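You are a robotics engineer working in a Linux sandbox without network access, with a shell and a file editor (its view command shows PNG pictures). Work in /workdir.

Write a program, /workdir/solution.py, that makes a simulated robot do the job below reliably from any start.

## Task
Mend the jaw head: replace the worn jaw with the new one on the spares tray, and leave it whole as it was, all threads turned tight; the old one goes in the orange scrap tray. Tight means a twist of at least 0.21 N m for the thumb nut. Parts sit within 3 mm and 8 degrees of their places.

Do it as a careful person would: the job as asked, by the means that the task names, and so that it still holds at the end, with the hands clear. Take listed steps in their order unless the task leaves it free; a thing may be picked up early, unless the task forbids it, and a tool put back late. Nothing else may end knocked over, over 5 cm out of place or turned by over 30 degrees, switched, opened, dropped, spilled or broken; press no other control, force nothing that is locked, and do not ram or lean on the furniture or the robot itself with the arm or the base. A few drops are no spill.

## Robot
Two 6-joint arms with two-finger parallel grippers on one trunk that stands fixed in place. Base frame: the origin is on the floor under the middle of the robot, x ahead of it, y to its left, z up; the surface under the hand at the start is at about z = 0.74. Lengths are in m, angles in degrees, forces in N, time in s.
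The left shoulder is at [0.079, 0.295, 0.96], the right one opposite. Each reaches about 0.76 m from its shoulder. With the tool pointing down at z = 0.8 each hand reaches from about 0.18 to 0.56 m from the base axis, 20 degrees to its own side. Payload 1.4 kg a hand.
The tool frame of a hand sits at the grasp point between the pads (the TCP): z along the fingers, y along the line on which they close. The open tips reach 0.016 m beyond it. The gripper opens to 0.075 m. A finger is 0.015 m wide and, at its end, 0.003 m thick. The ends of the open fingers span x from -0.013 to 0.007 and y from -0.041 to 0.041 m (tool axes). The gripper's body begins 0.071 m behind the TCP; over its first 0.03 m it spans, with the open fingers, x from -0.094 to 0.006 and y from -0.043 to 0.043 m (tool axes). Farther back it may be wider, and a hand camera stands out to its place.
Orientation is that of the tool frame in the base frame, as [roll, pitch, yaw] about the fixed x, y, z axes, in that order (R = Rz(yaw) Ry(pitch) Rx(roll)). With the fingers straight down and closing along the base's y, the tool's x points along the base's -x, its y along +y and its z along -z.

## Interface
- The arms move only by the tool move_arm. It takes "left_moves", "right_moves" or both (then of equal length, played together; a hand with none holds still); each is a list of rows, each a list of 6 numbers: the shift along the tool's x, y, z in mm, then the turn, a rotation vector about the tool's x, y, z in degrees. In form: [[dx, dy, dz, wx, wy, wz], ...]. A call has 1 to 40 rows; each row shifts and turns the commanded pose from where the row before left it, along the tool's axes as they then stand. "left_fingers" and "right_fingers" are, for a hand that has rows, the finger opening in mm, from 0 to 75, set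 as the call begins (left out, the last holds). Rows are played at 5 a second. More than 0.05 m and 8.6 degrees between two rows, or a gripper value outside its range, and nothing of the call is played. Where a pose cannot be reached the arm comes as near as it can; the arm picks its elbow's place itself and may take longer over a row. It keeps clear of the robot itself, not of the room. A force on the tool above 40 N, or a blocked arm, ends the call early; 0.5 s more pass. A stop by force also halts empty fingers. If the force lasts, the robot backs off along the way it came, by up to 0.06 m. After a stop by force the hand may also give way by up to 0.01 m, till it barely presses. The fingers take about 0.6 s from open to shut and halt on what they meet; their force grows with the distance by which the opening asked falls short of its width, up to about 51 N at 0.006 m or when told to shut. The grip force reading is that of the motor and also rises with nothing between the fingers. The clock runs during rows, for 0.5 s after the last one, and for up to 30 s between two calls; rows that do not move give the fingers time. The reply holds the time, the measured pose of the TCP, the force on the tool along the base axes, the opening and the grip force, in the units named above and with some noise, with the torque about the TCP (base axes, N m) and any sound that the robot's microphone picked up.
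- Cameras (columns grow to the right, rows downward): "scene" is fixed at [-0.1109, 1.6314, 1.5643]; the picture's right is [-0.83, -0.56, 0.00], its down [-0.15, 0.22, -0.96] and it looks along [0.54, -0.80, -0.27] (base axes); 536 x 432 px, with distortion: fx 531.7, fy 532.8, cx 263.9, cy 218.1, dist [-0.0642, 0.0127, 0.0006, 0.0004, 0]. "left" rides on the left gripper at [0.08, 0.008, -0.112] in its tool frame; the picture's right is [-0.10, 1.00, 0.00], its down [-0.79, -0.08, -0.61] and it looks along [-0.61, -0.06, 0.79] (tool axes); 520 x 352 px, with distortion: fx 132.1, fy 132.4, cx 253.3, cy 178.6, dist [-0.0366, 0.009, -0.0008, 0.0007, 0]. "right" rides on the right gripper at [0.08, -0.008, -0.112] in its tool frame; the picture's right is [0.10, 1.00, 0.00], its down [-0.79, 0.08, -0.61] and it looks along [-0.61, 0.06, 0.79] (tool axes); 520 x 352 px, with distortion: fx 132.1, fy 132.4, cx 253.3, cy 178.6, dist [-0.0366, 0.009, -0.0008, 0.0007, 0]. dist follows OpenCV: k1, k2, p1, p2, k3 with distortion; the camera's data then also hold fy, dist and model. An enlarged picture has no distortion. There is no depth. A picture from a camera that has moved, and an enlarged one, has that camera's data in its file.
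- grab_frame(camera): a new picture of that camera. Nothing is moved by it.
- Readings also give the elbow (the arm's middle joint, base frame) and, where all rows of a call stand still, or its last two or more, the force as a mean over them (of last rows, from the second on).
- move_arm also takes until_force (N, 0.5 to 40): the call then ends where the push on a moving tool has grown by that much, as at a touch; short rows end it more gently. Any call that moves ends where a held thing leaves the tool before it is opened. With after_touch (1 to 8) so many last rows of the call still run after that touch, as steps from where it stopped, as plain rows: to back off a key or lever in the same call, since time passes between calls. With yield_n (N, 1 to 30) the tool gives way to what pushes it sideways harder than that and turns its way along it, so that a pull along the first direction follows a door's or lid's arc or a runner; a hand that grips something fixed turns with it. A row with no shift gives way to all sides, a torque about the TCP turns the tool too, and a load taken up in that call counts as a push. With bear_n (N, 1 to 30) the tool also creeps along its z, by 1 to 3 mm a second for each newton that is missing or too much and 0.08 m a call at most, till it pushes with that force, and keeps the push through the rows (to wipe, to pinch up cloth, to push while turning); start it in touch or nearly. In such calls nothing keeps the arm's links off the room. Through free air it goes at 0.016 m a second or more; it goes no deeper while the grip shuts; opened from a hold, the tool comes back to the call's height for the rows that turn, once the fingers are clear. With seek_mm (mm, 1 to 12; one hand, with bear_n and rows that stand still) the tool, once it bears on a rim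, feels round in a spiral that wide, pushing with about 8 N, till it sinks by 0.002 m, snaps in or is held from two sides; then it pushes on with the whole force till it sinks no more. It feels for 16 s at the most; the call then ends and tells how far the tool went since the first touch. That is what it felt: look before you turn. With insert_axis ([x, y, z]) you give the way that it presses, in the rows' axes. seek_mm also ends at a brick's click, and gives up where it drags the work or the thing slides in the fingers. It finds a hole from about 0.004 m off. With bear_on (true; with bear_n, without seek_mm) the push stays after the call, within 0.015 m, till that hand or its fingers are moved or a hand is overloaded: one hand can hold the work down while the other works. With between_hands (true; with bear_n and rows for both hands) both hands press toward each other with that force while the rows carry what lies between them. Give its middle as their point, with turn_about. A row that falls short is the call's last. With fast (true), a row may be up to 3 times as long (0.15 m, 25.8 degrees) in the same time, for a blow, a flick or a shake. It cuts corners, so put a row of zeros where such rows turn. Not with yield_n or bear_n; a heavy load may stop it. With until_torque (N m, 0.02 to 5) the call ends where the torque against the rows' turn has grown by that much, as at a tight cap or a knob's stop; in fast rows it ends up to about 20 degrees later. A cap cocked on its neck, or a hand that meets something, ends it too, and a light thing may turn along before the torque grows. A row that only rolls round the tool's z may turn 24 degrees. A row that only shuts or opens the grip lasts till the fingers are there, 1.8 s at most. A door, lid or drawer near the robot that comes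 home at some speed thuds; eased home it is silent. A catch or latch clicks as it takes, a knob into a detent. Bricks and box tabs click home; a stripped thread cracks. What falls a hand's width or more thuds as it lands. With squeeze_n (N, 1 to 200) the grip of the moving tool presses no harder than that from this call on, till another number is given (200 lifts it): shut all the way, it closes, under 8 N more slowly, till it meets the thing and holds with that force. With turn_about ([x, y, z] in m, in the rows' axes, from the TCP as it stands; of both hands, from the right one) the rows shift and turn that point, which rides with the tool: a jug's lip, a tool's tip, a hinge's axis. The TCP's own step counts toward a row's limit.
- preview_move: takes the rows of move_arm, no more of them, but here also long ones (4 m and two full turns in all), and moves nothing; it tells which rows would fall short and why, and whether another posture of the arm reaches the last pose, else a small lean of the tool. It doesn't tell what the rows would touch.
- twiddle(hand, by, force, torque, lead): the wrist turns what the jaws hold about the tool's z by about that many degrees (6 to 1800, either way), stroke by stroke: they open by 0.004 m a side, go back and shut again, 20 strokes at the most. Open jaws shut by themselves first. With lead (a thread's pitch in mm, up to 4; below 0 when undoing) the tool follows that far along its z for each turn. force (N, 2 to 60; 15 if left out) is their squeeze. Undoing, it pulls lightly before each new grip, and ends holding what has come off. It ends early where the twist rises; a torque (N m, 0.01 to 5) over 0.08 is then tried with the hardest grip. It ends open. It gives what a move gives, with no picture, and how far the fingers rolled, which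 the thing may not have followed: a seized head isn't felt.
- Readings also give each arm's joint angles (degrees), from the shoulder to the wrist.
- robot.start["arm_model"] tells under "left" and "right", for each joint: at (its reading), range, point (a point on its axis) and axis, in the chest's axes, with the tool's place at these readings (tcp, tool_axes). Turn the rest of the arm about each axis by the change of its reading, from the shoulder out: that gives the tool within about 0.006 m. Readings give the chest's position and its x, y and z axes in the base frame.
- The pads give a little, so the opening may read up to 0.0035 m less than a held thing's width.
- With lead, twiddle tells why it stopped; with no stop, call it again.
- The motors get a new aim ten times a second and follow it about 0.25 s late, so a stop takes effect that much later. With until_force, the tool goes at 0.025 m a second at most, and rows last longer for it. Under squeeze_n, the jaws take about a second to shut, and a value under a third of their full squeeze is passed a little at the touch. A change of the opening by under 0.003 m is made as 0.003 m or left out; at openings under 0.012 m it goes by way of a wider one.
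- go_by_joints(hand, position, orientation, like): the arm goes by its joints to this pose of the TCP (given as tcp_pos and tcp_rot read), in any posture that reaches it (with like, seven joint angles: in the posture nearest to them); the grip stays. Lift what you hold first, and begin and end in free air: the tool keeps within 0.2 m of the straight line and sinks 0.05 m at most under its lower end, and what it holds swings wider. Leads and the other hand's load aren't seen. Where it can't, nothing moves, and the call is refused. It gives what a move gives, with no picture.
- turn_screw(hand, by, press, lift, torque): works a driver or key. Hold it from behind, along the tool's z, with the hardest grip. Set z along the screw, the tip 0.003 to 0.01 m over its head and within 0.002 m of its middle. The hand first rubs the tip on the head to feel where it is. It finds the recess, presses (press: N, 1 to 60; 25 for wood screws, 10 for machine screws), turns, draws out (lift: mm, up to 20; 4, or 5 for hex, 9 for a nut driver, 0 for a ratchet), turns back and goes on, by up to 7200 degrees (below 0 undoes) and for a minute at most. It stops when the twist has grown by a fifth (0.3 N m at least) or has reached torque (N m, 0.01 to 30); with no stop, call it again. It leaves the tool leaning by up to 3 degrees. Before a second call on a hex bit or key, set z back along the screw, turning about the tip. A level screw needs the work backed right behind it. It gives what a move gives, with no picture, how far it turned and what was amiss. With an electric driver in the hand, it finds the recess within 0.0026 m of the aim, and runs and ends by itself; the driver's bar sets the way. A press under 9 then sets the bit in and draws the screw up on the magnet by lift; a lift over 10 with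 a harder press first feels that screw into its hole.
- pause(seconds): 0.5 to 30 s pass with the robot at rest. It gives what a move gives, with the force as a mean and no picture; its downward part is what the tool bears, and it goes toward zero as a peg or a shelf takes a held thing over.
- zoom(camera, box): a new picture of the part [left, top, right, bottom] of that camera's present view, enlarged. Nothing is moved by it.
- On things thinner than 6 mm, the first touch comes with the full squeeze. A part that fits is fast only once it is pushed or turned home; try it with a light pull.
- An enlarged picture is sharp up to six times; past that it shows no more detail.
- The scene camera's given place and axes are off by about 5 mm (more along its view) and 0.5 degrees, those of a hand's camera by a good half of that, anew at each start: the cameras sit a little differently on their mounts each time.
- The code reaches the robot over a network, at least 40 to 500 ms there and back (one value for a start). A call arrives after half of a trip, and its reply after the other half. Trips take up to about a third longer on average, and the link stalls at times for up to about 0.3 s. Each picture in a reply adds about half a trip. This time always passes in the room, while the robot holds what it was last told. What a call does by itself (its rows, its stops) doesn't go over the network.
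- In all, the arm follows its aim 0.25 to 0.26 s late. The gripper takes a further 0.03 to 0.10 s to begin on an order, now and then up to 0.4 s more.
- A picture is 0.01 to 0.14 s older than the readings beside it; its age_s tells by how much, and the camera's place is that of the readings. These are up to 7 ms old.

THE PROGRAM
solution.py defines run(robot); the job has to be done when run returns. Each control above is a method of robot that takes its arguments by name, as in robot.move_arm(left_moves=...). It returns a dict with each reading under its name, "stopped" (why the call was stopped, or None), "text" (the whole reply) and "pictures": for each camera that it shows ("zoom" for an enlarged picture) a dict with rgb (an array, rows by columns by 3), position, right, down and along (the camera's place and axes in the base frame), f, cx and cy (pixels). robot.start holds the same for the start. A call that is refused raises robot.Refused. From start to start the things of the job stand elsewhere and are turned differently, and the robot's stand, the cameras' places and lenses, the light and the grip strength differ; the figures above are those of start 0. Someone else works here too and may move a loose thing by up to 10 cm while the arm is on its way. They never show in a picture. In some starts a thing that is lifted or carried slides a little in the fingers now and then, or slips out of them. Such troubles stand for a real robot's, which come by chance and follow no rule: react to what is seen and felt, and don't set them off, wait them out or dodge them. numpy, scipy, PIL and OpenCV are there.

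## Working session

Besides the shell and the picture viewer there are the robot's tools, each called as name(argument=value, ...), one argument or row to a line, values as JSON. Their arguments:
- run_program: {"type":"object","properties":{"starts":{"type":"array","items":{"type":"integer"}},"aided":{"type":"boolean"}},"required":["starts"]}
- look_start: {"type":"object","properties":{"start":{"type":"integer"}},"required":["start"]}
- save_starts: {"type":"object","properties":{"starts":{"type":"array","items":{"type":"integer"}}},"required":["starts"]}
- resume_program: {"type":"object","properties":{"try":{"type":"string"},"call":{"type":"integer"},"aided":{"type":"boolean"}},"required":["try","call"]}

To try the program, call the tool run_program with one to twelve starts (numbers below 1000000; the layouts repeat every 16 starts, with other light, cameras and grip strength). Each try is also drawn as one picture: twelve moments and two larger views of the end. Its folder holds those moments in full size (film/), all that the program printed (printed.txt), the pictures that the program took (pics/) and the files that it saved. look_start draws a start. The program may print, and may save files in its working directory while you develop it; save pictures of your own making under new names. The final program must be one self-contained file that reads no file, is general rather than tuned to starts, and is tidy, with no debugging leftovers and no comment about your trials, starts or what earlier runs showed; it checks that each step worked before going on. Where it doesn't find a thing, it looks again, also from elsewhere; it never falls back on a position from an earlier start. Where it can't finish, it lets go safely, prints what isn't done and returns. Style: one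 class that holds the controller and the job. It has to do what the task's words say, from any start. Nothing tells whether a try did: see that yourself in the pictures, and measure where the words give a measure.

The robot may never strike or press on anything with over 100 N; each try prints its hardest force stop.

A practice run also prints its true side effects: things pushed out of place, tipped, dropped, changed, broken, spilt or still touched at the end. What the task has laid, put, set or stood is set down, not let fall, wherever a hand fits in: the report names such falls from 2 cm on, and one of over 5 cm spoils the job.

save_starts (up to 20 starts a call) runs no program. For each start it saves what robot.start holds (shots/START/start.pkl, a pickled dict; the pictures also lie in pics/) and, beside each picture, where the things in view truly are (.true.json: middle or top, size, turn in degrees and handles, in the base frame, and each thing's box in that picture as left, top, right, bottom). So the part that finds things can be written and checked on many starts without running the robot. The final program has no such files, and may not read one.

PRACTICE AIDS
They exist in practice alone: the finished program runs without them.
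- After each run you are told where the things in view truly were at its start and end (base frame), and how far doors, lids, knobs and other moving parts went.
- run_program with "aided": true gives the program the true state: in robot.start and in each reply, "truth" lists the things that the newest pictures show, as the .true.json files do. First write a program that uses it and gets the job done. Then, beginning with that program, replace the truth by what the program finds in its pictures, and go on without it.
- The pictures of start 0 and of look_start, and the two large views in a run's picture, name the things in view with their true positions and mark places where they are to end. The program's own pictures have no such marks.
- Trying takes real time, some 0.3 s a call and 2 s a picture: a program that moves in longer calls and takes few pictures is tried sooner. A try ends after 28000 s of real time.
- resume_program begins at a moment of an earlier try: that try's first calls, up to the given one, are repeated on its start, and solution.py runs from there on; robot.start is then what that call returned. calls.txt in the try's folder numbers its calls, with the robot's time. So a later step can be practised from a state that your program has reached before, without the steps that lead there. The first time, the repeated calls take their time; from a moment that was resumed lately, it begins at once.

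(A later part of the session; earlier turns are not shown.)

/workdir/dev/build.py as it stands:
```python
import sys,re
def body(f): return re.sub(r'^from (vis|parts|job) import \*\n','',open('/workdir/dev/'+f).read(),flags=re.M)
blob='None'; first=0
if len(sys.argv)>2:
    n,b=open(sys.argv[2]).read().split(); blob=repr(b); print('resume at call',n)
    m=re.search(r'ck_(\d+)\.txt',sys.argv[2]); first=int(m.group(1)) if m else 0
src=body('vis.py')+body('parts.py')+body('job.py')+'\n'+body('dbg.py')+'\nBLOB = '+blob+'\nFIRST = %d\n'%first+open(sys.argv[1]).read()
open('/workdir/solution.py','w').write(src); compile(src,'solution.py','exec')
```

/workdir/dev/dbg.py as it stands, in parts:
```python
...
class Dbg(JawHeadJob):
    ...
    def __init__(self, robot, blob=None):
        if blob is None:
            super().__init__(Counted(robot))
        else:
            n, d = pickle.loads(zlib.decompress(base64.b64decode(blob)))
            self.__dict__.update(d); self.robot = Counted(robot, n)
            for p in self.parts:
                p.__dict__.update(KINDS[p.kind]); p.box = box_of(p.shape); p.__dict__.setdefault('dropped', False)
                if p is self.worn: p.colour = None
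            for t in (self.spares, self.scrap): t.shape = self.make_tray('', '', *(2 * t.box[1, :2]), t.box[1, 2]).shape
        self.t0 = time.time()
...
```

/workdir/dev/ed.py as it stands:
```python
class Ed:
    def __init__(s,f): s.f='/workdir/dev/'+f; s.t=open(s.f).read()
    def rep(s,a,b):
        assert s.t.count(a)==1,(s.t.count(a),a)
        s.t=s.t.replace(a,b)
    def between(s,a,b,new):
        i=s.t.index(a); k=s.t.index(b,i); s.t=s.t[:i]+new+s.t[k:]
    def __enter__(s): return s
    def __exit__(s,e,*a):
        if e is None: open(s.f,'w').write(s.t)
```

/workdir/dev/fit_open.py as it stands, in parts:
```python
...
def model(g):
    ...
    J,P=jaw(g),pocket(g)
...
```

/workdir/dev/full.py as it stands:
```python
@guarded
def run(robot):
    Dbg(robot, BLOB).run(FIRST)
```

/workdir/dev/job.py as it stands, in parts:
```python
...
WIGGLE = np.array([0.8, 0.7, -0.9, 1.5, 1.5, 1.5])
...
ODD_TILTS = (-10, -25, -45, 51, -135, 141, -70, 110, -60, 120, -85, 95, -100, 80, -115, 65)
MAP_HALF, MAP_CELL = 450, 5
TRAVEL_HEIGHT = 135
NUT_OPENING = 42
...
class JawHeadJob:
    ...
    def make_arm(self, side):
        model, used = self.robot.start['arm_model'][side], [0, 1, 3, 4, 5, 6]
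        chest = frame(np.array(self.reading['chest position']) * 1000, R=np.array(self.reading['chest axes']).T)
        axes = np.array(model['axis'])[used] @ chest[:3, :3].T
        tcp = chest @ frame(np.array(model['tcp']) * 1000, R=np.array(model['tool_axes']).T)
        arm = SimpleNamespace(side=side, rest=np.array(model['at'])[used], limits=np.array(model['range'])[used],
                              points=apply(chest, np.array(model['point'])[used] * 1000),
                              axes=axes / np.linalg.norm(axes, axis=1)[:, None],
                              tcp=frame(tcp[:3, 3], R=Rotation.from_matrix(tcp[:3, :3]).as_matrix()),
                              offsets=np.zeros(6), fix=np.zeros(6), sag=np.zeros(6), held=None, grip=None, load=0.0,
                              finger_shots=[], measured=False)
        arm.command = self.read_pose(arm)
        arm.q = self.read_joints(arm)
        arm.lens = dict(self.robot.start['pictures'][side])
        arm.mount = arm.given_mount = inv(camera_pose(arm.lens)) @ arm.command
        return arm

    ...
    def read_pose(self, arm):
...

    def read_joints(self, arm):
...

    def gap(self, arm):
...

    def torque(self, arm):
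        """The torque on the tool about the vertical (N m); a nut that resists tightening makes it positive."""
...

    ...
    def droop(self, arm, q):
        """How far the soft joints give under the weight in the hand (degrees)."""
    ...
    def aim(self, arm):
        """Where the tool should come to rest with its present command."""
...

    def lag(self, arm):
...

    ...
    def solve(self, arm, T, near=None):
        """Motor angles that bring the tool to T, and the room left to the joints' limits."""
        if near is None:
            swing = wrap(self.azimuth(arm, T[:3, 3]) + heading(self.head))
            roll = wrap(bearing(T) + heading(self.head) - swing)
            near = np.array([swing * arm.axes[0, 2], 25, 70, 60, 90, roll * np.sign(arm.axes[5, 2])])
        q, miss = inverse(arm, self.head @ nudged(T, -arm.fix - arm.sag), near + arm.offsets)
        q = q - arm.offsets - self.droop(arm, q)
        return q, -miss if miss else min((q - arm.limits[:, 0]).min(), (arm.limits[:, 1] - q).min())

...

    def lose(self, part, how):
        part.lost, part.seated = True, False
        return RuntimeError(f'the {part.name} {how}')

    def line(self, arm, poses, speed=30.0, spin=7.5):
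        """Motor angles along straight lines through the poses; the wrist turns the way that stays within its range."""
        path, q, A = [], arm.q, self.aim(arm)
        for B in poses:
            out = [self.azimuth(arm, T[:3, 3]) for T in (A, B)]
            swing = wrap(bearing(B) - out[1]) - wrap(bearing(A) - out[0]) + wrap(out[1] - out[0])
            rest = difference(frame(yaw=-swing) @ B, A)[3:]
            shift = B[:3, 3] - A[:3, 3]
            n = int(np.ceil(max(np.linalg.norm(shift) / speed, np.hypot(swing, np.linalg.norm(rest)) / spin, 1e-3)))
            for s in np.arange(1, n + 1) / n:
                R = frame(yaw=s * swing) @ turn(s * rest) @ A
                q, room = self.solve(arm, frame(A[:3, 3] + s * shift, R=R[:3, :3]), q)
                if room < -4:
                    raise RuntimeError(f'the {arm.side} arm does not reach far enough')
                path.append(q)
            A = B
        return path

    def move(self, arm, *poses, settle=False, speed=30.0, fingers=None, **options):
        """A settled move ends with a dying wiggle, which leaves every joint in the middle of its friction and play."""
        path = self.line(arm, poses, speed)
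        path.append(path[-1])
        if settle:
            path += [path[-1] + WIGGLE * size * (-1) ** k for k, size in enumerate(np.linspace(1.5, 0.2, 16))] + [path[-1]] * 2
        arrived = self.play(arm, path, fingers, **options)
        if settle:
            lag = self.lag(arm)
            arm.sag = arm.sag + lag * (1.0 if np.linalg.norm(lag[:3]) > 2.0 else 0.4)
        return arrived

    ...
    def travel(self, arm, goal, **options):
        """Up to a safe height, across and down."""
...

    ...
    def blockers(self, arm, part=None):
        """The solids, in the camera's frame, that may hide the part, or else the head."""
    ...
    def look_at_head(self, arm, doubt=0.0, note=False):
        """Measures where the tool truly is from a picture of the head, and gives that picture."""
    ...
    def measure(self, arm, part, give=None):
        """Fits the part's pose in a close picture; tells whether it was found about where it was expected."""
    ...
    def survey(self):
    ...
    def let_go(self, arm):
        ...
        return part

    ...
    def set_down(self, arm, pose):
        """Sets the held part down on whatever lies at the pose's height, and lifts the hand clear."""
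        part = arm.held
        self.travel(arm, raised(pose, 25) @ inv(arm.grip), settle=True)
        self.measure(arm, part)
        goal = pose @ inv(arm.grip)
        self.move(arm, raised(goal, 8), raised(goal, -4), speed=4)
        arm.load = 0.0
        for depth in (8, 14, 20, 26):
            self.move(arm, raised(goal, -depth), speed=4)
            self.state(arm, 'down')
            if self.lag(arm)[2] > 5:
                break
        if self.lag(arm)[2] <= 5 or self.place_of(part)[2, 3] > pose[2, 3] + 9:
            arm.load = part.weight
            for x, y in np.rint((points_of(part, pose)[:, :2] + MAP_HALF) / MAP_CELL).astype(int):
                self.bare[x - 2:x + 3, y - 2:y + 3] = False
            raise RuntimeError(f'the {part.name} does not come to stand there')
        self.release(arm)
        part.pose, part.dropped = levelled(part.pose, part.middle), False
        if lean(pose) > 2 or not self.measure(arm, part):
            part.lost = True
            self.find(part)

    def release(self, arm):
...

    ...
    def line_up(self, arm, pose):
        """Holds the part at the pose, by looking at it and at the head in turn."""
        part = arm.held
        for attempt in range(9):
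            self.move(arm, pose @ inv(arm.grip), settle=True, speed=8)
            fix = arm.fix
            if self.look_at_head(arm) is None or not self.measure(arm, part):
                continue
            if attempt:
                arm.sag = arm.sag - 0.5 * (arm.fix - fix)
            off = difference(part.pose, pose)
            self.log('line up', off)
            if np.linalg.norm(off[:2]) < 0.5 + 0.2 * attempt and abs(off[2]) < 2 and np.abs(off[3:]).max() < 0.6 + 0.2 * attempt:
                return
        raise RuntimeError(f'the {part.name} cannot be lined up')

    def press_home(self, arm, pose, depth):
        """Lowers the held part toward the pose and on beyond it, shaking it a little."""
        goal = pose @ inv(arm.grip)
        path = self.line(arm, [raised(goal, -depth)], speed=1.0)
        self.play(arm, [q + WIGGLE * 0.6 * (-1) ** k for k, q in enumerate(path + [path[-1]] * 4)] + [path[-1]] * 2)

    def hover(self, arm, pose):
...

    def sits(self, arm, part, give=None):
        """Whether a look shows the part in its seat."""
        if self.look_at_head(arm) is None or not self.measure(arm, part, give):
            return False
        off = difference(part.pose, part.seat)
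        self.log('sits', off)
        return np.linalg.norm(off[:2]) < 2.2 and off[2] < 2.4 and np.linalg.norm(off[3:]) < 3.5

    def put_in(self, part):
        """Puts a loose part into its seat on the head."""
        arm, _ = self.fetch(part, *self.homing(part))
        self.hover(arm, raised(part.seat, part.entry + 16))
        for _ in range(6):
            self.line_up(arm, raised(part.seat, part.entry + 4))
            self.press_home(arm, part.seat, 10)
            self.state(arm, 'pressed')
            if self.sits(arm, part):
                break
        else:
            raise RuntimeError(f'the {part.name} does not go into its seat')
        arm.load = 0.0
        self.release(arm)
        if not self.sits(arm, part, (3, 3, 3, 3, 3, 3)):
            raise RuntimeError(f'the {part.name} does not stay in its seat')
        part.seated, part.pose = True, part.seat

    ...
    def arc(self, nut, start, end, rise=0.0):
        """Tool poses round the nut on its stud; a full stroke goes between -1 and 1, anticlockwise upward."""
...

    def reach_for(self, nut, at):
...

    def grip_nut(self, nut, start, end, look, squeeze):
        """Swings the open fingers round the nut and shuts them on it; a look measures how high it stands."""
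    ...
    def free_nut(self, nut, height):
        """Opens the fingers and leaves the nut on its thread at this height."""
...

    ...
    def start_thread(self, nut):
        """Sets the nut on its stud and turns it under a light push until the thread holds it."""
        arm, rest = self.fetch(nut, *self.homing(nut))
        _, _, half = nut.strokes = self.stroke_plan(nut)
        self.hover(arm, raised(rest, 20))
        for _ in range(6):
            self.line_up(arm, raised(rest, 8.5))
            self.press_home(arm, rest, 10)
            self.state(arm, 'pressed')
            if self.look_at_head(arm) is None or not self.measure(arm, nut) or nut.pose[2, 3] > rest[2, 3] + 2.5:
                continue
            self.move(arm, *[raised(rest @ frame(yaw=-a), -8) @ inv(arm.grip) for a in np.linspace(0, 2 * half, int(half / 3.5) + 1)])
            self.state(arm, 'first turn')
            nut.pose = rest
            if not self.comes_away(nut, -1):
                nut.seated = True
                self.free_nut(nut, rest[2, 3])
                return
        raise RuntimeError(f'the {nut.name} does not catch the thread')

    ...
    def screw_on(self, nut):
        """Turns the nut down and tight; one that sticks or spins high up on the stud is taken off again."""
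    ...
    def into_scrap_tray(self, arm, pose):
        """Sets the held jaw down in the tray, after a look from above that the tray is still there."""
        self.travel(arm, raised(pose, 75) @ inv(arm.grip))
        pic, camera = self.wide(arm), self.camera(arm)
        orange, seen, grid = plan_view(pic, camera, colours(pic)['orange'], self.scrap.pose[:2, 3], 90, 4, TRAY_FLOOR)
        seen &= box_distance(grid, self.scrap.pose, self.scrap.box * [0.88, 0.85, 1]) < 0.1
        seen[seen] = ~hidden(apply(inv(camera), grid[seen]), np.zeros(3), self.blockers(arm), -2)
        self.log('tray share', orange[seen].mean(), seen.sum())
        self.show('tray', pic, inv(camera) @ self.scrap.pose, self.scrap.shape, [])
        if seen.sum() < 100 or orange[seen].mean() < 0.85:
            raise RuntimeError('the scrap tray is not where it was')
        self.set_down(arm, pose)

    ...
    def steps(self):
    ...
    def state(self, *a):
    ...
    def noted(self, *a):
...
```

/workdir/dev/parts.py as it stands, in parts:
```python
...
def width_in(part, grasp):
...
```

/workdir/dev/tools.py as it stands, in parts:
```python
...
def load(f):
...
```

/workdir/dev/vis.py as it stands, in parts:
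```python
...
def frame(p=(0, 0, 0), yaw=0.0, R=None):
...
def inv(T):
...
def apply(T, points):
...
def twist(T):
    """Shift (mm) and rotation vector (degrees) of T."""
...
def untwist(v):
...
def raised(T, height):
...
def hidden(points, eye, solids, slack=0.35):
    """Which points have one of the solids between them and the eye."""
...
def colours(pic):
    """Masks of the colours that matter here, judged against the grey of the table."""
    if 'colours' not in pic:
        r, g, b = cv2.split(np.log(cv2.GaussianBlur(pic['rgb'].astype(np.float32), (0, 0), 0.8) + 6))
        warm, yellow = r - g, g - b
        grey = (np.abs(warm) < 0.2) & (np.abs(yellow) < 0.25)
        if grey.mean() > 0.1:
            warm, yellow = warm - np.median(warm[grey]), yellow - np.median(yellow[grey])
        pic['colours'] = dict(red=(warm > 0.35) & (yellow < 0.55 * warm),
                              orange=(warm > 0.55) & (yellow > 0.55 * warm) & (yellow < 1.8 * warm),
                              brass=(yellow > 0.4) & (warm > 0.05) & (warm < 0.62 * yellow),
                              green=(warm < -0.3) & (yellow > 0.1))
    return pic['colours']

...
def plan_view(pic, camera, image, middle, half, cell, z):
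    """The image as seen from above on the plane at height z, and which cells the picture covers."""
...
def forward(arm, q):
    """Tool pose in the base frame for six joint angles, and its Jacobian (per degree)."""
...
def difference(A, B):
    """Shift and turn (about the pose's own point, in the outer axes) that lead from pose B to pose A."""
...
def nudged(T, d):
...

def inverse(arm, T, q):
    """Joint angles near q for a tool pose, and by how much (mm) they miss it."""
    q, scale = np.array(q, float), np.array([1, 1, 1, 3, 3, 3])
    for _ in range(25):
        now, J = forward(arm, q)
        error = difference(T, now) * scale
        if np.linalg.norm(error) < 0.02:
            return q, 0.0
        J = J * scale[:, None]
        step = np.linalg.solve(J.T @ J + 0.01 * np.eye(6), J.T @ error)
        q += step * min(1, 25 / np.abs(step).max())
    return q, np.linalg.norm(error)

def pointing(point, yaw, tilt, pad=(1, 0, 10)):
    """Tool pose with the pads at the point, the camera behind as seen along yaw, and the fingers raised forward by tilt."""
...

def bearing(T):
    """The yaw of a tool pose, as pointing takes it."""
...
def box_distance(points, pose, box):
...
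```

```bash
cd /workdir; grep -h -E "tighten|strokes|darkness" runs/014_start*/log.txt | sed -E 's/ +/ /g; s/np.float64//' | cut -c1-230
```

```text
 82.7 strokes ((-22.633545686675987), 15, 72)
 386.7 strokes ((-6.304844370398633), 10, 85)
 752.5 darkness [-0.14 0.14 0.87 -0.24]
 758.8 darkness [-0.04 0.01 0.95 -0.01]
1495.2 tighten thumb nut 1 height 73.34 idle [-0.01 0.01 0.01 0.04 0. ] twists [ 0.04 0.04 0.04 0.05 0. 0.01 0.04 0.02 0. 0.05 0.05 0.02 0. 0.04 -0.02 0.05 -0.03 0.02 0.06 0.06 0.04 0.05 0.02 0.05 0.03 0.03 0.04 0.06 0.02 0.04 0.0
1544.0 tighten thumb nut 1 height 73.21 idle [ 0. -0.01 -0.02 0.01 0.02] twists [0.03 0.04 0.06 0.07 0.03 0.05 0.07 0.05 0.02 0.05 0.11 0.22 0.23 0.37 0.43]
1836.8 tighten thumb nut 2 height 73.06 idle [0. 0.05 0.01 0.04 0.05] twists [0.18 0.25 0.28 0.38 0.32]
1839.7 strokes ((-22.633545686675987), 15, 72)
1886.9 tighten thumb nut 1 height 72.94 idle [0.01 0.02 0.02 0.01 0.01] twists [0.07 0.19 0.25 0.32 0.38]
 84.5 strokes ((-27.960656012561298), 20, 60)
 456.6 strokes ((-12.71192439537155), 10, 85)
 877.1 darkness [-0.17 0.17 0.67 -0.26]
 883.5 darkness [-0.03 0.01 0.77 -0.01]
 87.7 strokes ((-27.844715645584916), 20, 60)
 455.6 strokes ((-12.484796806715332), 10, 85)
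 829.4 darkness [-0.13 0.13 0.89 -0.25]
 835.8 darkness [-0.02 0.02 0.99 -0.05]
1707.7 tighten thumb nut 1 height 73.29 idle [ 0.02 0.05 -0.01 0. -0.01] twists [0.31 0.42]
2111.0 tighten thumb nut 2 height 73.58 idle [ 0.01 0. 0. 0.01 -0.02] twists [ 0.03 -0.01 0.03 0.06 0.04 0.02 0.01 0. 0.02 0.01 0.03 0.05 0.02 0.01 -0.01 0.03 0.05 0.04 0.06 0.03 0.04 0.02 0.04 0.03 0.05 0.04 0.03 0.03 0. -0.01 0.
2155.2 tighten thumb nut 2 height 73.28 idle [ 0.03 0.05 0.03 -0.01 0. ] twists [0.07 0.08 0.16 0.25 0.33 0.36]
2158.1 strokes ((-27.844715645584916), 20, 60)
2205.8 tighten thumb nut 1 height 73.19 idle [ 0.01 0.01 -0.01 0. 0.04] twists [0.12 0.17 0.28 0.36 0.41]
 48.4 strokes ((-16.718769934892467), 10, 85)
 334.2 strokes ((0.18997730592528514), 10, 85)
 718.8 darkness [-0.11 0.11 0.61 -0.21]
 725.1 darkness [-0.04 0.03 0.67 -0.03]
1388.1 tighten thumb nut 1 height 73.35 idle [ 0.01 -0.02 0.04 0.02 0.01] twists [0.23 0.3 0.37 0.5 ]
1704.7 tighten thumb nut 2 height 73.56 idle [-0.01 0.01 -0.01 0.01 0. ] twists [0.2 0.22 0.27 0.35 0.44]
1707.6 strokes ((-16.93288012914823), 15, 72)
1752.3 tighten thumb nut 1 height 73.37 idle [-0.02 -0.04 0.03 -0.01 0.04] twists [0.24 0.34 0.43]
 83.1 strokes ((-27.27436058187441), 25, 55)
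 419.2 strokes ((-12.32539666282035), 15, 72)
 779.0 darkness [-0.15 0.15 0.64 -0.23]
 785.2 darkness [-0.05 0.02 0.72 -0.02]
1616.8 tighten thumb nut 1 height 73.79 idle [-0.02 0.03 0.03 0.02 -0.01] twists [0.23 0.33 0.39]
1982.4 tighten thumb nut 2 height 73.27 idle [ 0.02 0.01 0.02 0.03 -0.01] twists [0.04 0.08 0.11 0.17 0.26 0.12 0.16 0.24 0.3 0.37 0.43]
1985.2 strokes ((-27.27436058187441), 25, 55)
2030.9 tighten thumb nut 1 height 73.73 idle [-0.02 0.02 0.04 0. 0.01] twists [0.17 0.2 0.26 0.39 0.54]
 79.9 strokes ((-22.128813161769628), 20, 60)
 409.1 strokes ((-6.117987041246043), 10, 85)
 763.8 darkness [-0.15 0.15 0.74 -0.27]
 770.0 darkness [-0.01 -0.03 0.89 0.01]
1590.5 tighten thumb nut 1 height 73.63 idle [ 0. -0.01 0. -0.01 -0.01] twists [-0.01 -0.01 -0. 0.03 -0.01 0.04 0.05 0.03 0.04 -0.01 0.02 0.02 -0.02 0.01 0.02 0.02 0.02 0.02 -0.02 -0.01 0.02 0.02 -0. 0.02 -0.03 0.07 0.07 -0. 0.03 
1630.7 tighten thumb nut 1 height 73.36 idle [-0.01 0.05 0. 0.02 0. ] twists [0.26 0.33 0.32 0.26 0.11 0.27 0.38 0.39]
1940.7 tighten thumb nut 2 height 73.59 idle [0.05 0. 0.04 0. 0.01] twists [0.2 0.27 0.33 0.28 0.22 0.11 0.22 0.35 0.45]
1943.5 strokes ((-22.128813161769628), 20, 60)
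1986.8 tighten thumb nut 1 height 73.11 idle [-0.01 0.04 0.01 0.01 0.02] twists [0.21 0.27 0.31 0.42]
```

```bash
cd /workdir && python3 - <<'E'
import sys; sys.path.insert(0,'dev')
from ed import Ed
with Ed('vis.py') as e:
    e.between('def inverse(','def pointing(','''def inverse(arm, T, q, low=-np.inf, high=np.inf):
    """Joint angles near q and within the bounds for a tool pose, and by how much (mm) they miss it."""
    q, scale = np.clip(np.array(q, float), low, high), np.array([1, 1, 1, 3, 3, 3])
    for _ in range(25):
        now, J = forward(arm, q)
        error, J = difference(T, now) * scale, J * scale[:, None]
        if np.linalg.norm(error) < 0.02:
            return q, 0.0
        for _ in range(2):
            step = np.linalg.solve(J.T @ J + 0.01 * np.eye(6), J.T @ error)
            J = J * ~((q <= low) & (step < 0) | (q >= high) & (step > 0))
        if np.abs(step).max() < 1e-3:
            break
        q = np.clip(q + step * min(1, 25 / np.abs(step).max()), low, high)
    return q, np.linalg.norm(error)

''')
    e.rep("""        pic['colours'] = dict(red=(warm > 0.35) & (yellow < 0.55 * warm),
""","""        pic['colours'] = dict(reddish=warm > 0.35,
                              red=(warm > 0.35) & (yellow < 0.55 * warm),
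""")
with Ed('job.py') as e:
    e.rep("MAP_HALF, MAP_CELL = 450, 5\n","""SECOND_THOUGHTS = ((0, 0), (-1.8, 0), (0, 0), (1.8, 0), (-1, 1.5), (-1, -1.5), (-3.5, 0))
LEAST_ELBOW_BEND = 22
MAP_HALF, MAP_CELL = 450, 5
""".replace('SECOND_THOUGHTS','AIM_SHIFTS'))
    e.rep("limits=np.array(model['range'])[used],","limits=np.array(model['range'], float)[used] + [1, -1],")
    e.rep("        arm.command = self.read_pose(arm)\n","        arm.limits[2, 0] = LEAST_ELBOW_BEND\n        arm.command = self.read_pose(arm)\n")
    e.between("        q, miss = inverse(arm, self.head @ nudged(T,","    def lose(",'''        give = arm.offsets + self.droop(arm, near)
        q, miss = inverse(arm, self.head @ nudged(T, -arm.fix - arm.sag), near + give, *(arm.limits.T + give))
        q = q - arm.offsets - self.droop(arm, q)
        return q, -miss if miss else min((q - arm.limits[:, 0]).min(), (arm.limits[:, 1] - q).min())

    def play(self, arm, path, fingers=None, **options):
        """Sends the arm through a list of motor angles; tells whether it got to their end.

        The rows are rounded as the robot rounds them, or its command would drift away from the one kept here."""
        if fingers is not None:
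            options[arm.side + '_fingers'] = float(fingers)
        for start in range(0, len(path), 40):
            rows, pose = [], arm.command
            for q in np.clip(path[start:start + 40], *(arm.limits.T + [[-0.5], [0.5]])):
                step = twist(inv(pose) @ forward(arm, q)[0])
                rows.append([*step[:3].round(1).tolist(), *step[3:].round(2).tolist()])
                pose = pose @ untwist(rows[-1])
            self.reading = self.robot.move_arm(**{arm.side + '_moves': rows}, **options)
            stopped = self.reading['stopped'] or 'out of reach' in self.reading['text']
            arm.command, arm.q = (self.read_pose(arm), self.read_joints(arm)) if stopped else (pose, q)
            self.noted(arm)
            if arm.held is not None and self.gap(arm) < width_in(arm.held, inv(arm.grip)) - 5:
                part = self.let_go(arm)
                part.dropped = True
                raise self.lose(part, 'slipped out of the fingers')
            if stopped and 'until_torque' in options:
                return False
            if stopped:
                raise RuntimeError(f'the {arm.side} arm was stopped on its way')
        return True

''')
    e.rep("if room < -4:","if room < -30:")
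    e.rep("lag * (1.0 if np.linalg.norm(lag[:3]) > 2.0 else 0.4)","lag * (0.8 if np.linalg.norm(lag[:3]) > 4.5 else 0.4)")
    e.rep("for attempt in range(9):\n            self.move(arm, pose @ inv(arm.grip), settle=True, speed=8)","for attempt in range(12):\n            self.move(arm, pose @ inv(arm.grip), settle=True, speed=8)")
    e.rep("< 0.5 + 0.2 * attempt and abs(off[2]) < 2 and","< 0.6 + 0.2 * attempt and abs(off[2]) < 3 and")
    e.between("    def press_home(","    def sits(",'''    def presses(self, arm, pose, height):
        """Lines the held part up over the pose and presses it down with a little shaking, again and again, each time aimed differently."""
        self.travel(arm, raised(pose, height + 12) @ inv(arm.grip), settle=True)
        self.look_at_head(arm)
        self.measure(arm, arm.held)
        for ahead, aside in AIM_SHIFTS:
            goal = frame(apply(frame(yaw=bearing(pose @ inv(arm.grip))), [ahead, aside, 0])) @ pose
            self.line_up(arm, raised(goal, height))
            path = self.line(arm, [raised(goal, -10) @ inv(arm.grip)], speed=1.0)
            self.play(arm, [q + WIGGLE * 0.6 * (-1) ** k for k, q in enumerate(path + [path[-1]] * 4)] + [path[-1]] * 2)
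            self.state(arm, 'pressed')
            yield

''')
    e.between("        self.hover(arm, raised(part.seat, part.entry + 16))","        arm.load = 0.0\n        self.release(arm)\n        if not self.sits",'''        if not any(self.sits(arm, part) for _ in self.presses(arm, part.seat, part.entry + 4)):
            raise RuntimeError(f'the {part.name} does not go into its seat')
''')
    e.between("        self.hover(arm, raised(rest, 20))","            if self.look_at_head(arm) is None or not self.measure(arm, nut) or","        for _ in self.presses(arm, rest, 8.5):\n")
    e.between("        orange, seen, grid = plan_view(","        seen[seen] = ~hidden(apply(inv(camera), grid[seen]), np.zeros(3), self.blockers(arm), -2)",
'''        orange, seen, grid = plan_view(pic, camera, colours(pic)['reddish'], self.scrap.pose[:2, 3], 90, 4, self.scrap.box[1, 2])
        seen &= box_distance(grid, self.scrap.pose, self.scrap.box * [0.85, 0.8, 2]) == 0
''')
with Ed('dbg.py') as e:
    e.rep("            for t in (self.spares, self.scrap): t.shape","            for a in self.arms: a.limits = np.array([[-147, -87, LEAST_ELBOW_BEND, -87, 3, -117], [172, 117, 174, 87, 177, 117.]]).T\n            for t in (self.spares, self.scrap): t.shape")
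E
grep -n "hover\|press_home" dev/job.py; cat > /tmp/t.py <<'E'
import sys,glob; sys.path.insert(0,'/workdir/dev')
from tools import *
for f in sorted(glob.glob('/workdir/runs/014_start*/*tray.pkl')):
    d=load(f); pic=d['pic']; cam=inv(d['T']); out=[]
    for sh in ((0,0),(30,0),(-30,0),(0,30),(0,-30)):
        o,seen,grid=plan_view(pic,cam@np.eye(4),colours(pic)['reddish'],sh,90,4,30)
        seen&=(np.abs(grid[...,0]-sh[0])<62)&(np.abs(grid[...,1]-sh[1])<46.4)
        out.append(o[seen].mean())
    print(f[-26:],np.round(out,2))
E
python3 /tmp/t.py; python3 dev/plansim.py runs/013_start3/ck_2.txt runs/014_start{0,1,4}/ck_2.txt | cut -c1-150
```

```text
s/014_start0/d071_tray.pkl [1.   0.93 0.85 0.98 0.76]
s/014_start1/d084_tray.pkl [1.   0.86 0.91 0.94 0.81]
s/014_start2/d076_tray.pkl [1.   0.86 0.93 0.94 0.81]
s/014_start4/d196_tray.pkl [0.93 0.86 0.79 0.97 0.71]
s/014_start4/d202_tray.pkl [0.91 0.81 0.82 0.92 0.73]
s/014_start4/d211_tray.pkl [0.9  0.77 0.86 0.91 0.72]
s/014_start5/d066_tray.pkl [1.   0.85 0.9  0.92 0.8 ]
s/014_start5/d262_tray.pkl [1.   0.91 0.86 0.88 0.83]
s/014_start5/d269_tray.pkl [1.   0.91 0.85 0.86 0.85]
s/014_start5/d280_tray.pkl [1.   0.88 0.87 0.88 0.84]
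s/014_start5/d287_tray.pkl [1.   0.91 0.85 0.88 0.83]
s/014_start5/d295_tray.pkl [1.   0.92 0.84 0.88 0.84]
s/014_start7/d067_tray.pkl [1.   0.86 0.92 0.96 0.82]
s/014_start7/d242_tray.pkl [0.97 0.85 0.87 0.9  0.76]
s/014_start7/d249_tray.pkl [0.94 0.83 0.85 0.93 0.74]
s/014_start7/d256_tray.pkl [0.93 0.83 0.84 0.92 0.73]
s/014_start7/d263_tray.pkl [0.96 0.85 0.86 0.94 0.75]
s/014_start7/d269_tray.pkl [0.95 0.84 0.85 0.94 0.74]
== runs/013_start3/ck_2.txt
   aside thumb nut 1 [   0. -180.  135.] base [ 404. -336.] 0.1
   aside thumb nut 2 [-150.   75.  108.] base [477. -49.] 1.1
  funnel bridge right yaw 0 tilt 20 world 20 to [0. 0. 0.] lean 0 base [ 531. -208.] True room 29 t 0.0
   aside funnel bridge [-165.  -75.    0.] base [ 361. -145.] 0.6
  cam ring right yaw 80 tilt 20 world 20 to [0. 0. 0.] lean 0 base [ 531. -208.] True room 47 t 0.0
   aside cam ring [-174.  190.   60.] base [541.  50.] 1.6
  jaw 3 right yaw 180 tilt 20 world 20 to [ 117. -303. -166.] lean 0 base [ 400. -506.] True room 46 t 0.0
  new jaw right yaw 0 tilt -10 world -10 to [-255.  -60.  -10.] lean 0 base [307. -71.] False room 28 t 0.3
  new jaw right yaw 180 tilt 20 world 20 to [ -21.  -21. -135.] lean 0 base [ 501. -208.] True room 34 t 0.0
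  cam ring right yaw 80 tilt 20 world 20 to [0. 0. 0.] lean 0 base [ 531. -208.] True room 17 t 0.0
  funnel bridge right yaw 0 tilt 20 world 20 to [0. 0. 0.] lean 0 base [ 531. -208.] True room 39 t 0.0
  thumb nut 1 right yaw -100 tilt 10 world 10 to [  0. -70. 135.] lean 0 base [ 481. -258.] True room 42 t 0.0
  thumb nut 2 right yaw -30 tilt 28 world 28 to [  0.  70. 108.] lean 0 base [ 580. -158.] True room 56 t 0.0
  jaw 3 right yaw 180 tilt 20 world 20 to [ 117. -303. -166.] lean 0 base [ 400. -506.] True room 52 t 0.0
== runs/014_start0/ck_2.txt
   aside thumb nut 1 [ -45. -180.   19.] base [484.  17.] 0.2
   aside thumb nut 2 [  0. 180.  79.] base [514. 378.] 0.0
  funnel bridge left yaw 0 tilt 20 world 20 to [0. 0. 0.] lean 0 base [521. 198.] True room 44 t 0.0
   aside funnel bridge [-165.   30.    0.] base [355. 222.] 0.1
  cam ring left yaw -80 tilt 20 world 20 to [0. 0. 0.] lean 0 base [521. 198.] True room 40 t 0.0
   aside cam ring [-110.  216.   30.] base [403. 410.] 0.1
  jaw 3 right yaw 180 tilt 43 world 43 to [ 112. -300. -163.] lean 0 base [646. -97.] True room 16 t 1.1
  new jaw right yaw 0 tilt 20 world 21 to [-240. -195.   80.] lean 0 base [290.  -6.] False room 40 t 0.2
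  new jaw left yaw 180 tilt 20 world 20 to [ -21.  -21. -135.] lean 0 base [501. 176.] True room 47 t 0.0
  cam ring left yaw -80 tilt 20 world 20 to [0. 0. 0.] lean 0 base [521. 198.] True room 38 t 0.0
  funnel bridge left yaw 0 tilt 20 world 20 to [0. 0. 0.] lean 0 base [521. 198.] True room 37 t 0.0
  thumb nut 1 left yaw -60 tilt 15 world 15 to [  0. -70.  49.] lean 0 base [524. 128.] True room 26 t 0.0
  thumb nut 2 left yaw -70 tilt 10 world 10 to [ 0. 70. 79.] lean 0 base [518. 268.] True room 29 t 0.0
  jaw 3 right yaw 180 tilt 36 world 36 to [ 112. -300. -163.] lean 0 base [646. -97.] True room 13 t 1.0
== runs/014_start1/ck_2.txt
   aside thumb nut 1 [ -60. -180.  -28.] base [470. -41.] 0.3
   aside thumb nut 2 [  0. 180.  72.] base [518. 321.] 0.0
  funnel bridge left yaw 0 tilt 20 world 20 to [0. 0. 0.] lean 0 base [524. 141.] True room 40 t 0.0
   aside funnel bridge [-165.   90.    0.] base [356. 226.] 0.0
  cam ring left yaw -80 tilt 20 world 20 to [0. 0. 0.] lean 0 base [524. 141.] True room 40 t 0.0
   aside cam ring [-90. 267.  90.] base [426. 405.] 0.1
  jaw 3 right yaw 180 tilt 36 world 36 to [ 116. -303. -168.] lean 0 base [ 649. -158.] True room 22 t 0.7
  new jaw right yaw 0 tilt 20 world 21 to [-240. -135.   80.] lean 0 base [289.  -1.] False room 50 t 0.3
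  new jaw left yaw 180 tilt 20 world 20 to [ -21.  -21. -135.] lean 0 base [504. 119.] True room 47 t 0.0
  cam ring left yaw -80 tilt 20 world 20 to [0. 0. 0.] lean 0 base [524. 141.] True room 53 t 0.0
  funnel bridge left yaw 0 tilt 20 world 20 to [0. 0. 0.] lean 0 base [524. 141.] True room 37 t 0.0
  thumb nut 1 left yaw -10 tilt 20 world 20 to [  0. -70.  32.] lean 0 base [526.  71.] True room 25 t 0.0
  thumb nut 2 left yaw -70 tilt 10 world 10 to [ 0. 70. 72.] lean 0 base [522. 211.] True room 29 t 0.0
  jaw 3 right yaw 180 tilt 36 world 36 to [ 116. -303. -168.] lean 0 base [ 649. -158.] True room 26 t 0.8
== runs/014_start4/ck_2.txt
   aside thumb nut 1 [ -15. -180.   -5.] base [506.  51.] 0.1
   aside thumb nut 2 [  0. 180.  85.] base [521. 411.] 0.0
  funnel bridge left yaw 0 tilt 20 world 20 to [0. 0. 0.] lean 0 base [521. 231.] True room 44 t 0.0
   aside funnel bridge [-150.    0.    0.] base [371. 231.] 0.1
  cam ring left yaw -80 tilt 20 world 20 to [0. 0. 0.] lean 0 base [521. 231.] True room 36 t 0.0
   aside cam ring [-147.  195.  180.] base [374. 426.] 0.1
  jaw 3 left yaw 180 tilt 20 world 20 to [-210. -225. -140.] lean 0 base [311.   6.] False room 34 t 2.1
  new jaw right yaw 0 tilt 20 world 21 to [-240. -300.   90.] lean 0 base [281. -69.] False room 32 t 0.2
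  new jaw left yaw 180 tilt 20 world 20 to [ -21.  -21. -135.] lean 0 base [500. 210.] True room 45 t 0.0
  cam ring left yaw -80 tilt 20 world 20 to [0. 0. 0.] lean 0 base [521. 231.] True room 28 t 0.0
  funnel bridge left yaw 0 tilt 20 world 20 to [0. 0. 0.] lean 0 base [521. 231.] True room 41 t 0.0
  thumb nut 1 left yaw -20 tilt 15 world 15 to [  0. -70.  55.] lean 0 base [521. 161.] True room 24 t 0.0
  thumb nut 2 left yaw -70 tilt 10 world 10 to [ 0. 70. 85.] lean 0 base [521. 301.] True room 24 t 0.0
  jaw 3 right yaw 180 tilt 36 world 36 to [ 112. -303. -158.] lean 0 base [633. -72.] True room 43 t 1.4
```

```bash
cd /workdir && cat > dev/x8.py <<'E'
@guarded
def run(robot):
    j=Dbg(robot); j.survey(); arm=j.worker
    def loosen(nut):
        j.reach_for(nut,-1); half=nut.strokes[2]; steps=np.arange(-.5,.4,3/half); j.move(arm,*j.arc(nut,-1,-1)); idle=[]
        for s in steps[:5]: j.move(arm,*j.arc(nut,s,s)*3); idle.append(j.torque(arm))
        j.grip_nut(nut,steps[4],steps[0],True,200); tw=[]
        for s in steps[1:18]: j.move(arm,*j.arc(nut,s,s)*3); tw.append(np.mean(idle)-j.torque(arm))
        print(nut.name,'loosen',np.array(tw)); j.free_nut(nut,nut.pose[2,3]); j.move(arm,raised(j.aim(arm),28),speed=8)
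    for nut in j.nuts:
        loosen(nut); j.screw_on(nut); loosen(nut)
E
python3 dev/build.py dev/x8.py
```

```text
(no output)
```

run_program(
  starts=[1,6],
  aided=true,
)

```text
start 1: the program ran to its end; ended at 387 s after 222 calls; force stops 0; side effects: none; picture: runs/017_start1/film.png
truly, at the start (base frame, m): jaw middle [0.504, 0.151, 0.781], turned 135.0 degrees; jaw middle [0.41, -0.182, 0.765], turned 36.0 degrees; cam ring middle [0.508, 0.13, 0.812], turned -90.0 degrees; funnel bridge middle [0.525, 0.13, 0.82], turned -90.0 degrees; thumb nut middle [0.525, 0.2, 0.82], turned -90.0 degrees; thumb nut middle [0.525, 0.06, 0.82], turned -90.0 degrees; worn jaw middle [0.504, 0.109, 0.781], turned -135.0 degrees; orange scrap tray top [0.64, -0.17, 0.744], turned -90.0 degrees; spares tray middle [0.413, -0.18, 0.748], turned -54.0 degrees
truly, at the end (base frame, m): jaw middle [0.546, 0.109, 0.781], turned -45.0 degrees; jaw middle [0.504, 0.151, 0.781], turned 135.0 degrees; jaw middle [0.41, -0.182, 0.765], turned 36.0 degrees; cam ring middle [0.508, 0.13, 0.812], turned -90.0 degrees; funnel bridge middle [0.525, 0.13, 0.82], turned -90.0 degrees; thumb nut middle [0.525, 0.2, 0.82], turned -50.0 degrees; thumb nut middle [0.525, 0.06, 0.82], turned -54.0 degrees; worn jaw middle [0.504, 0.109, 0.781], turned -135.0 degrees; orange scrap tray top [0.64, -0.17, 0.744], turned -90.0 degrees; leaflet middle [0.731, 0.171, 0.873], turned -83.0 degrees; spares tray middle [0.413, -0.18, 0.748], turned -54.0 degrees; scrap tray middle [0.64, -0.17, 0.755], turned -90.0 degrees
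thumb nut 1 loosen [ 0.06  0.03  0.   -0.04  0.    0.01  0.01  0.    0.04  0.01  0.01 -0.03  0.03  0.02 -0.01  0.02  0.  ]
thumb nut 1 loosen [0.29 0.39 0.28 0.22 0.15 0.12 0.06 0.08 0.05 0.07 0.04 0.05 0.06 0.05 0.06 0.03 0.03]
thumb nut 2 loosen [ 0.2   0.15  0.04  0.05 -0.    0.07 -0.    0.05  0.01  0.01  0.05  0.04  0.05  0.04  0.02  0.01  0.02]
thumb nut 2 loosen [0.18 0.32 0.42 0.31 0.21 0.09 0.05 0.08 0.04 0.07 0.   0.03 0.02 0.08 0.07 0.06 0.06]

start 6: the program ran to its end; ended at 402 s after 220 calls; force stops 0; side effects: none; picture: runs/017_start6/film.png
truly, at the start (base frame, m): jaw middle [0.504, 0.151, 0.781], turned 135.0 degrees; jaw middle [0.394, -0.192, 0.765], turned 19.0 degrees; cam ring middle [0.508, 0.13, 0.812], turned -90.0 degrees; funnel bridge middle [0.525, 0.13, 0.82], turned -90.0 degrees; thumb nut middle [0.525, 0.2, 0.82], turned -90.0 degrees; thumb nut middle [0.525, 0.06, 0.82], turned -90.0 degrees; worn jaw middle [0.504, 0.109, 0.781], turned -135.0 degrees; orange scrap tray top [0.64, -0.17, 0.744], turned -90.0 degrees; spares tray middle [0.397, -0.191, 0.748], turned -71.0 degrees
truly, at the end (base frame, m): jaw middle [0.546, 0.109, 0.781], turned -45.0 degrees; jaw middle [0.504, 0.151, 0.781], turned 135.0 degrees; jaw middle [0.394, -0.192, 0.765], turned 19.0 degrees; cam ring middle [0.508, 0.13, 0.812], turned -90.0 degrees; funnel bridge middle [0.525, 0.13, 0.82], turned -90.0 degrees; thumb nut middle [0.525, 0.2, 0.82], turned -50.0 degrees; thumb nut middle [0.525, 0.06, 0.82], turned -53.0 degrees; worn jaw middle [0.504, 0.109, 0.781], turned -135.0 degrees; orange scrap tray top [0.64, -0.17, 0.744], turned -90.0 degrees; leaflet middle [0.756, 0.179, 0.873], turned -79.0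 degrees; spares tray middle [0.397, -0.191, 0.748], turned -71.0 degrees; scrap tray middle [0.64, -0.17, 0.755], turned -90.0 degrees
thumb nut 1 loosen [ 0.06  0.03  0.03  0.02  0.01 -0.01  0.03  0.02  0.02  0.01 -0.01 -0.03 -0.02  0.02 -0.08  0.04  0.04]
thumb nut 1 loosen [ 0.32  0.21  0.17  0.14  0.1   0.06 -0.    0.06  0.01  0.02  0.03 -0.01  0.02  0.02  0.02  0.04  0.02]
thumb nut 2 loosen [ 0.18  0.09  0.03  0.02 -0.    0.02  0.04  0.04  0.07  0.05  0.06  0.01  0.03  0.04  0.02  0.02  0.05]
thumb nut 2 loosen [0.08 0.22 0.33 0.23 0.16 0.02 0.01 0.   0.02 0.04 0.06 0.   0.02 0.   0.05 0.05 0.04]
```

```bash
cd /workdir; df -h /workdir | tail -1; du -sh runs runs/014_start0 runs/014_start0/pics; python3 dev/build.py dev/full.py
```

```text
/dev/vda        252G  3.5G   78G   5% /
1.9G	runs
```

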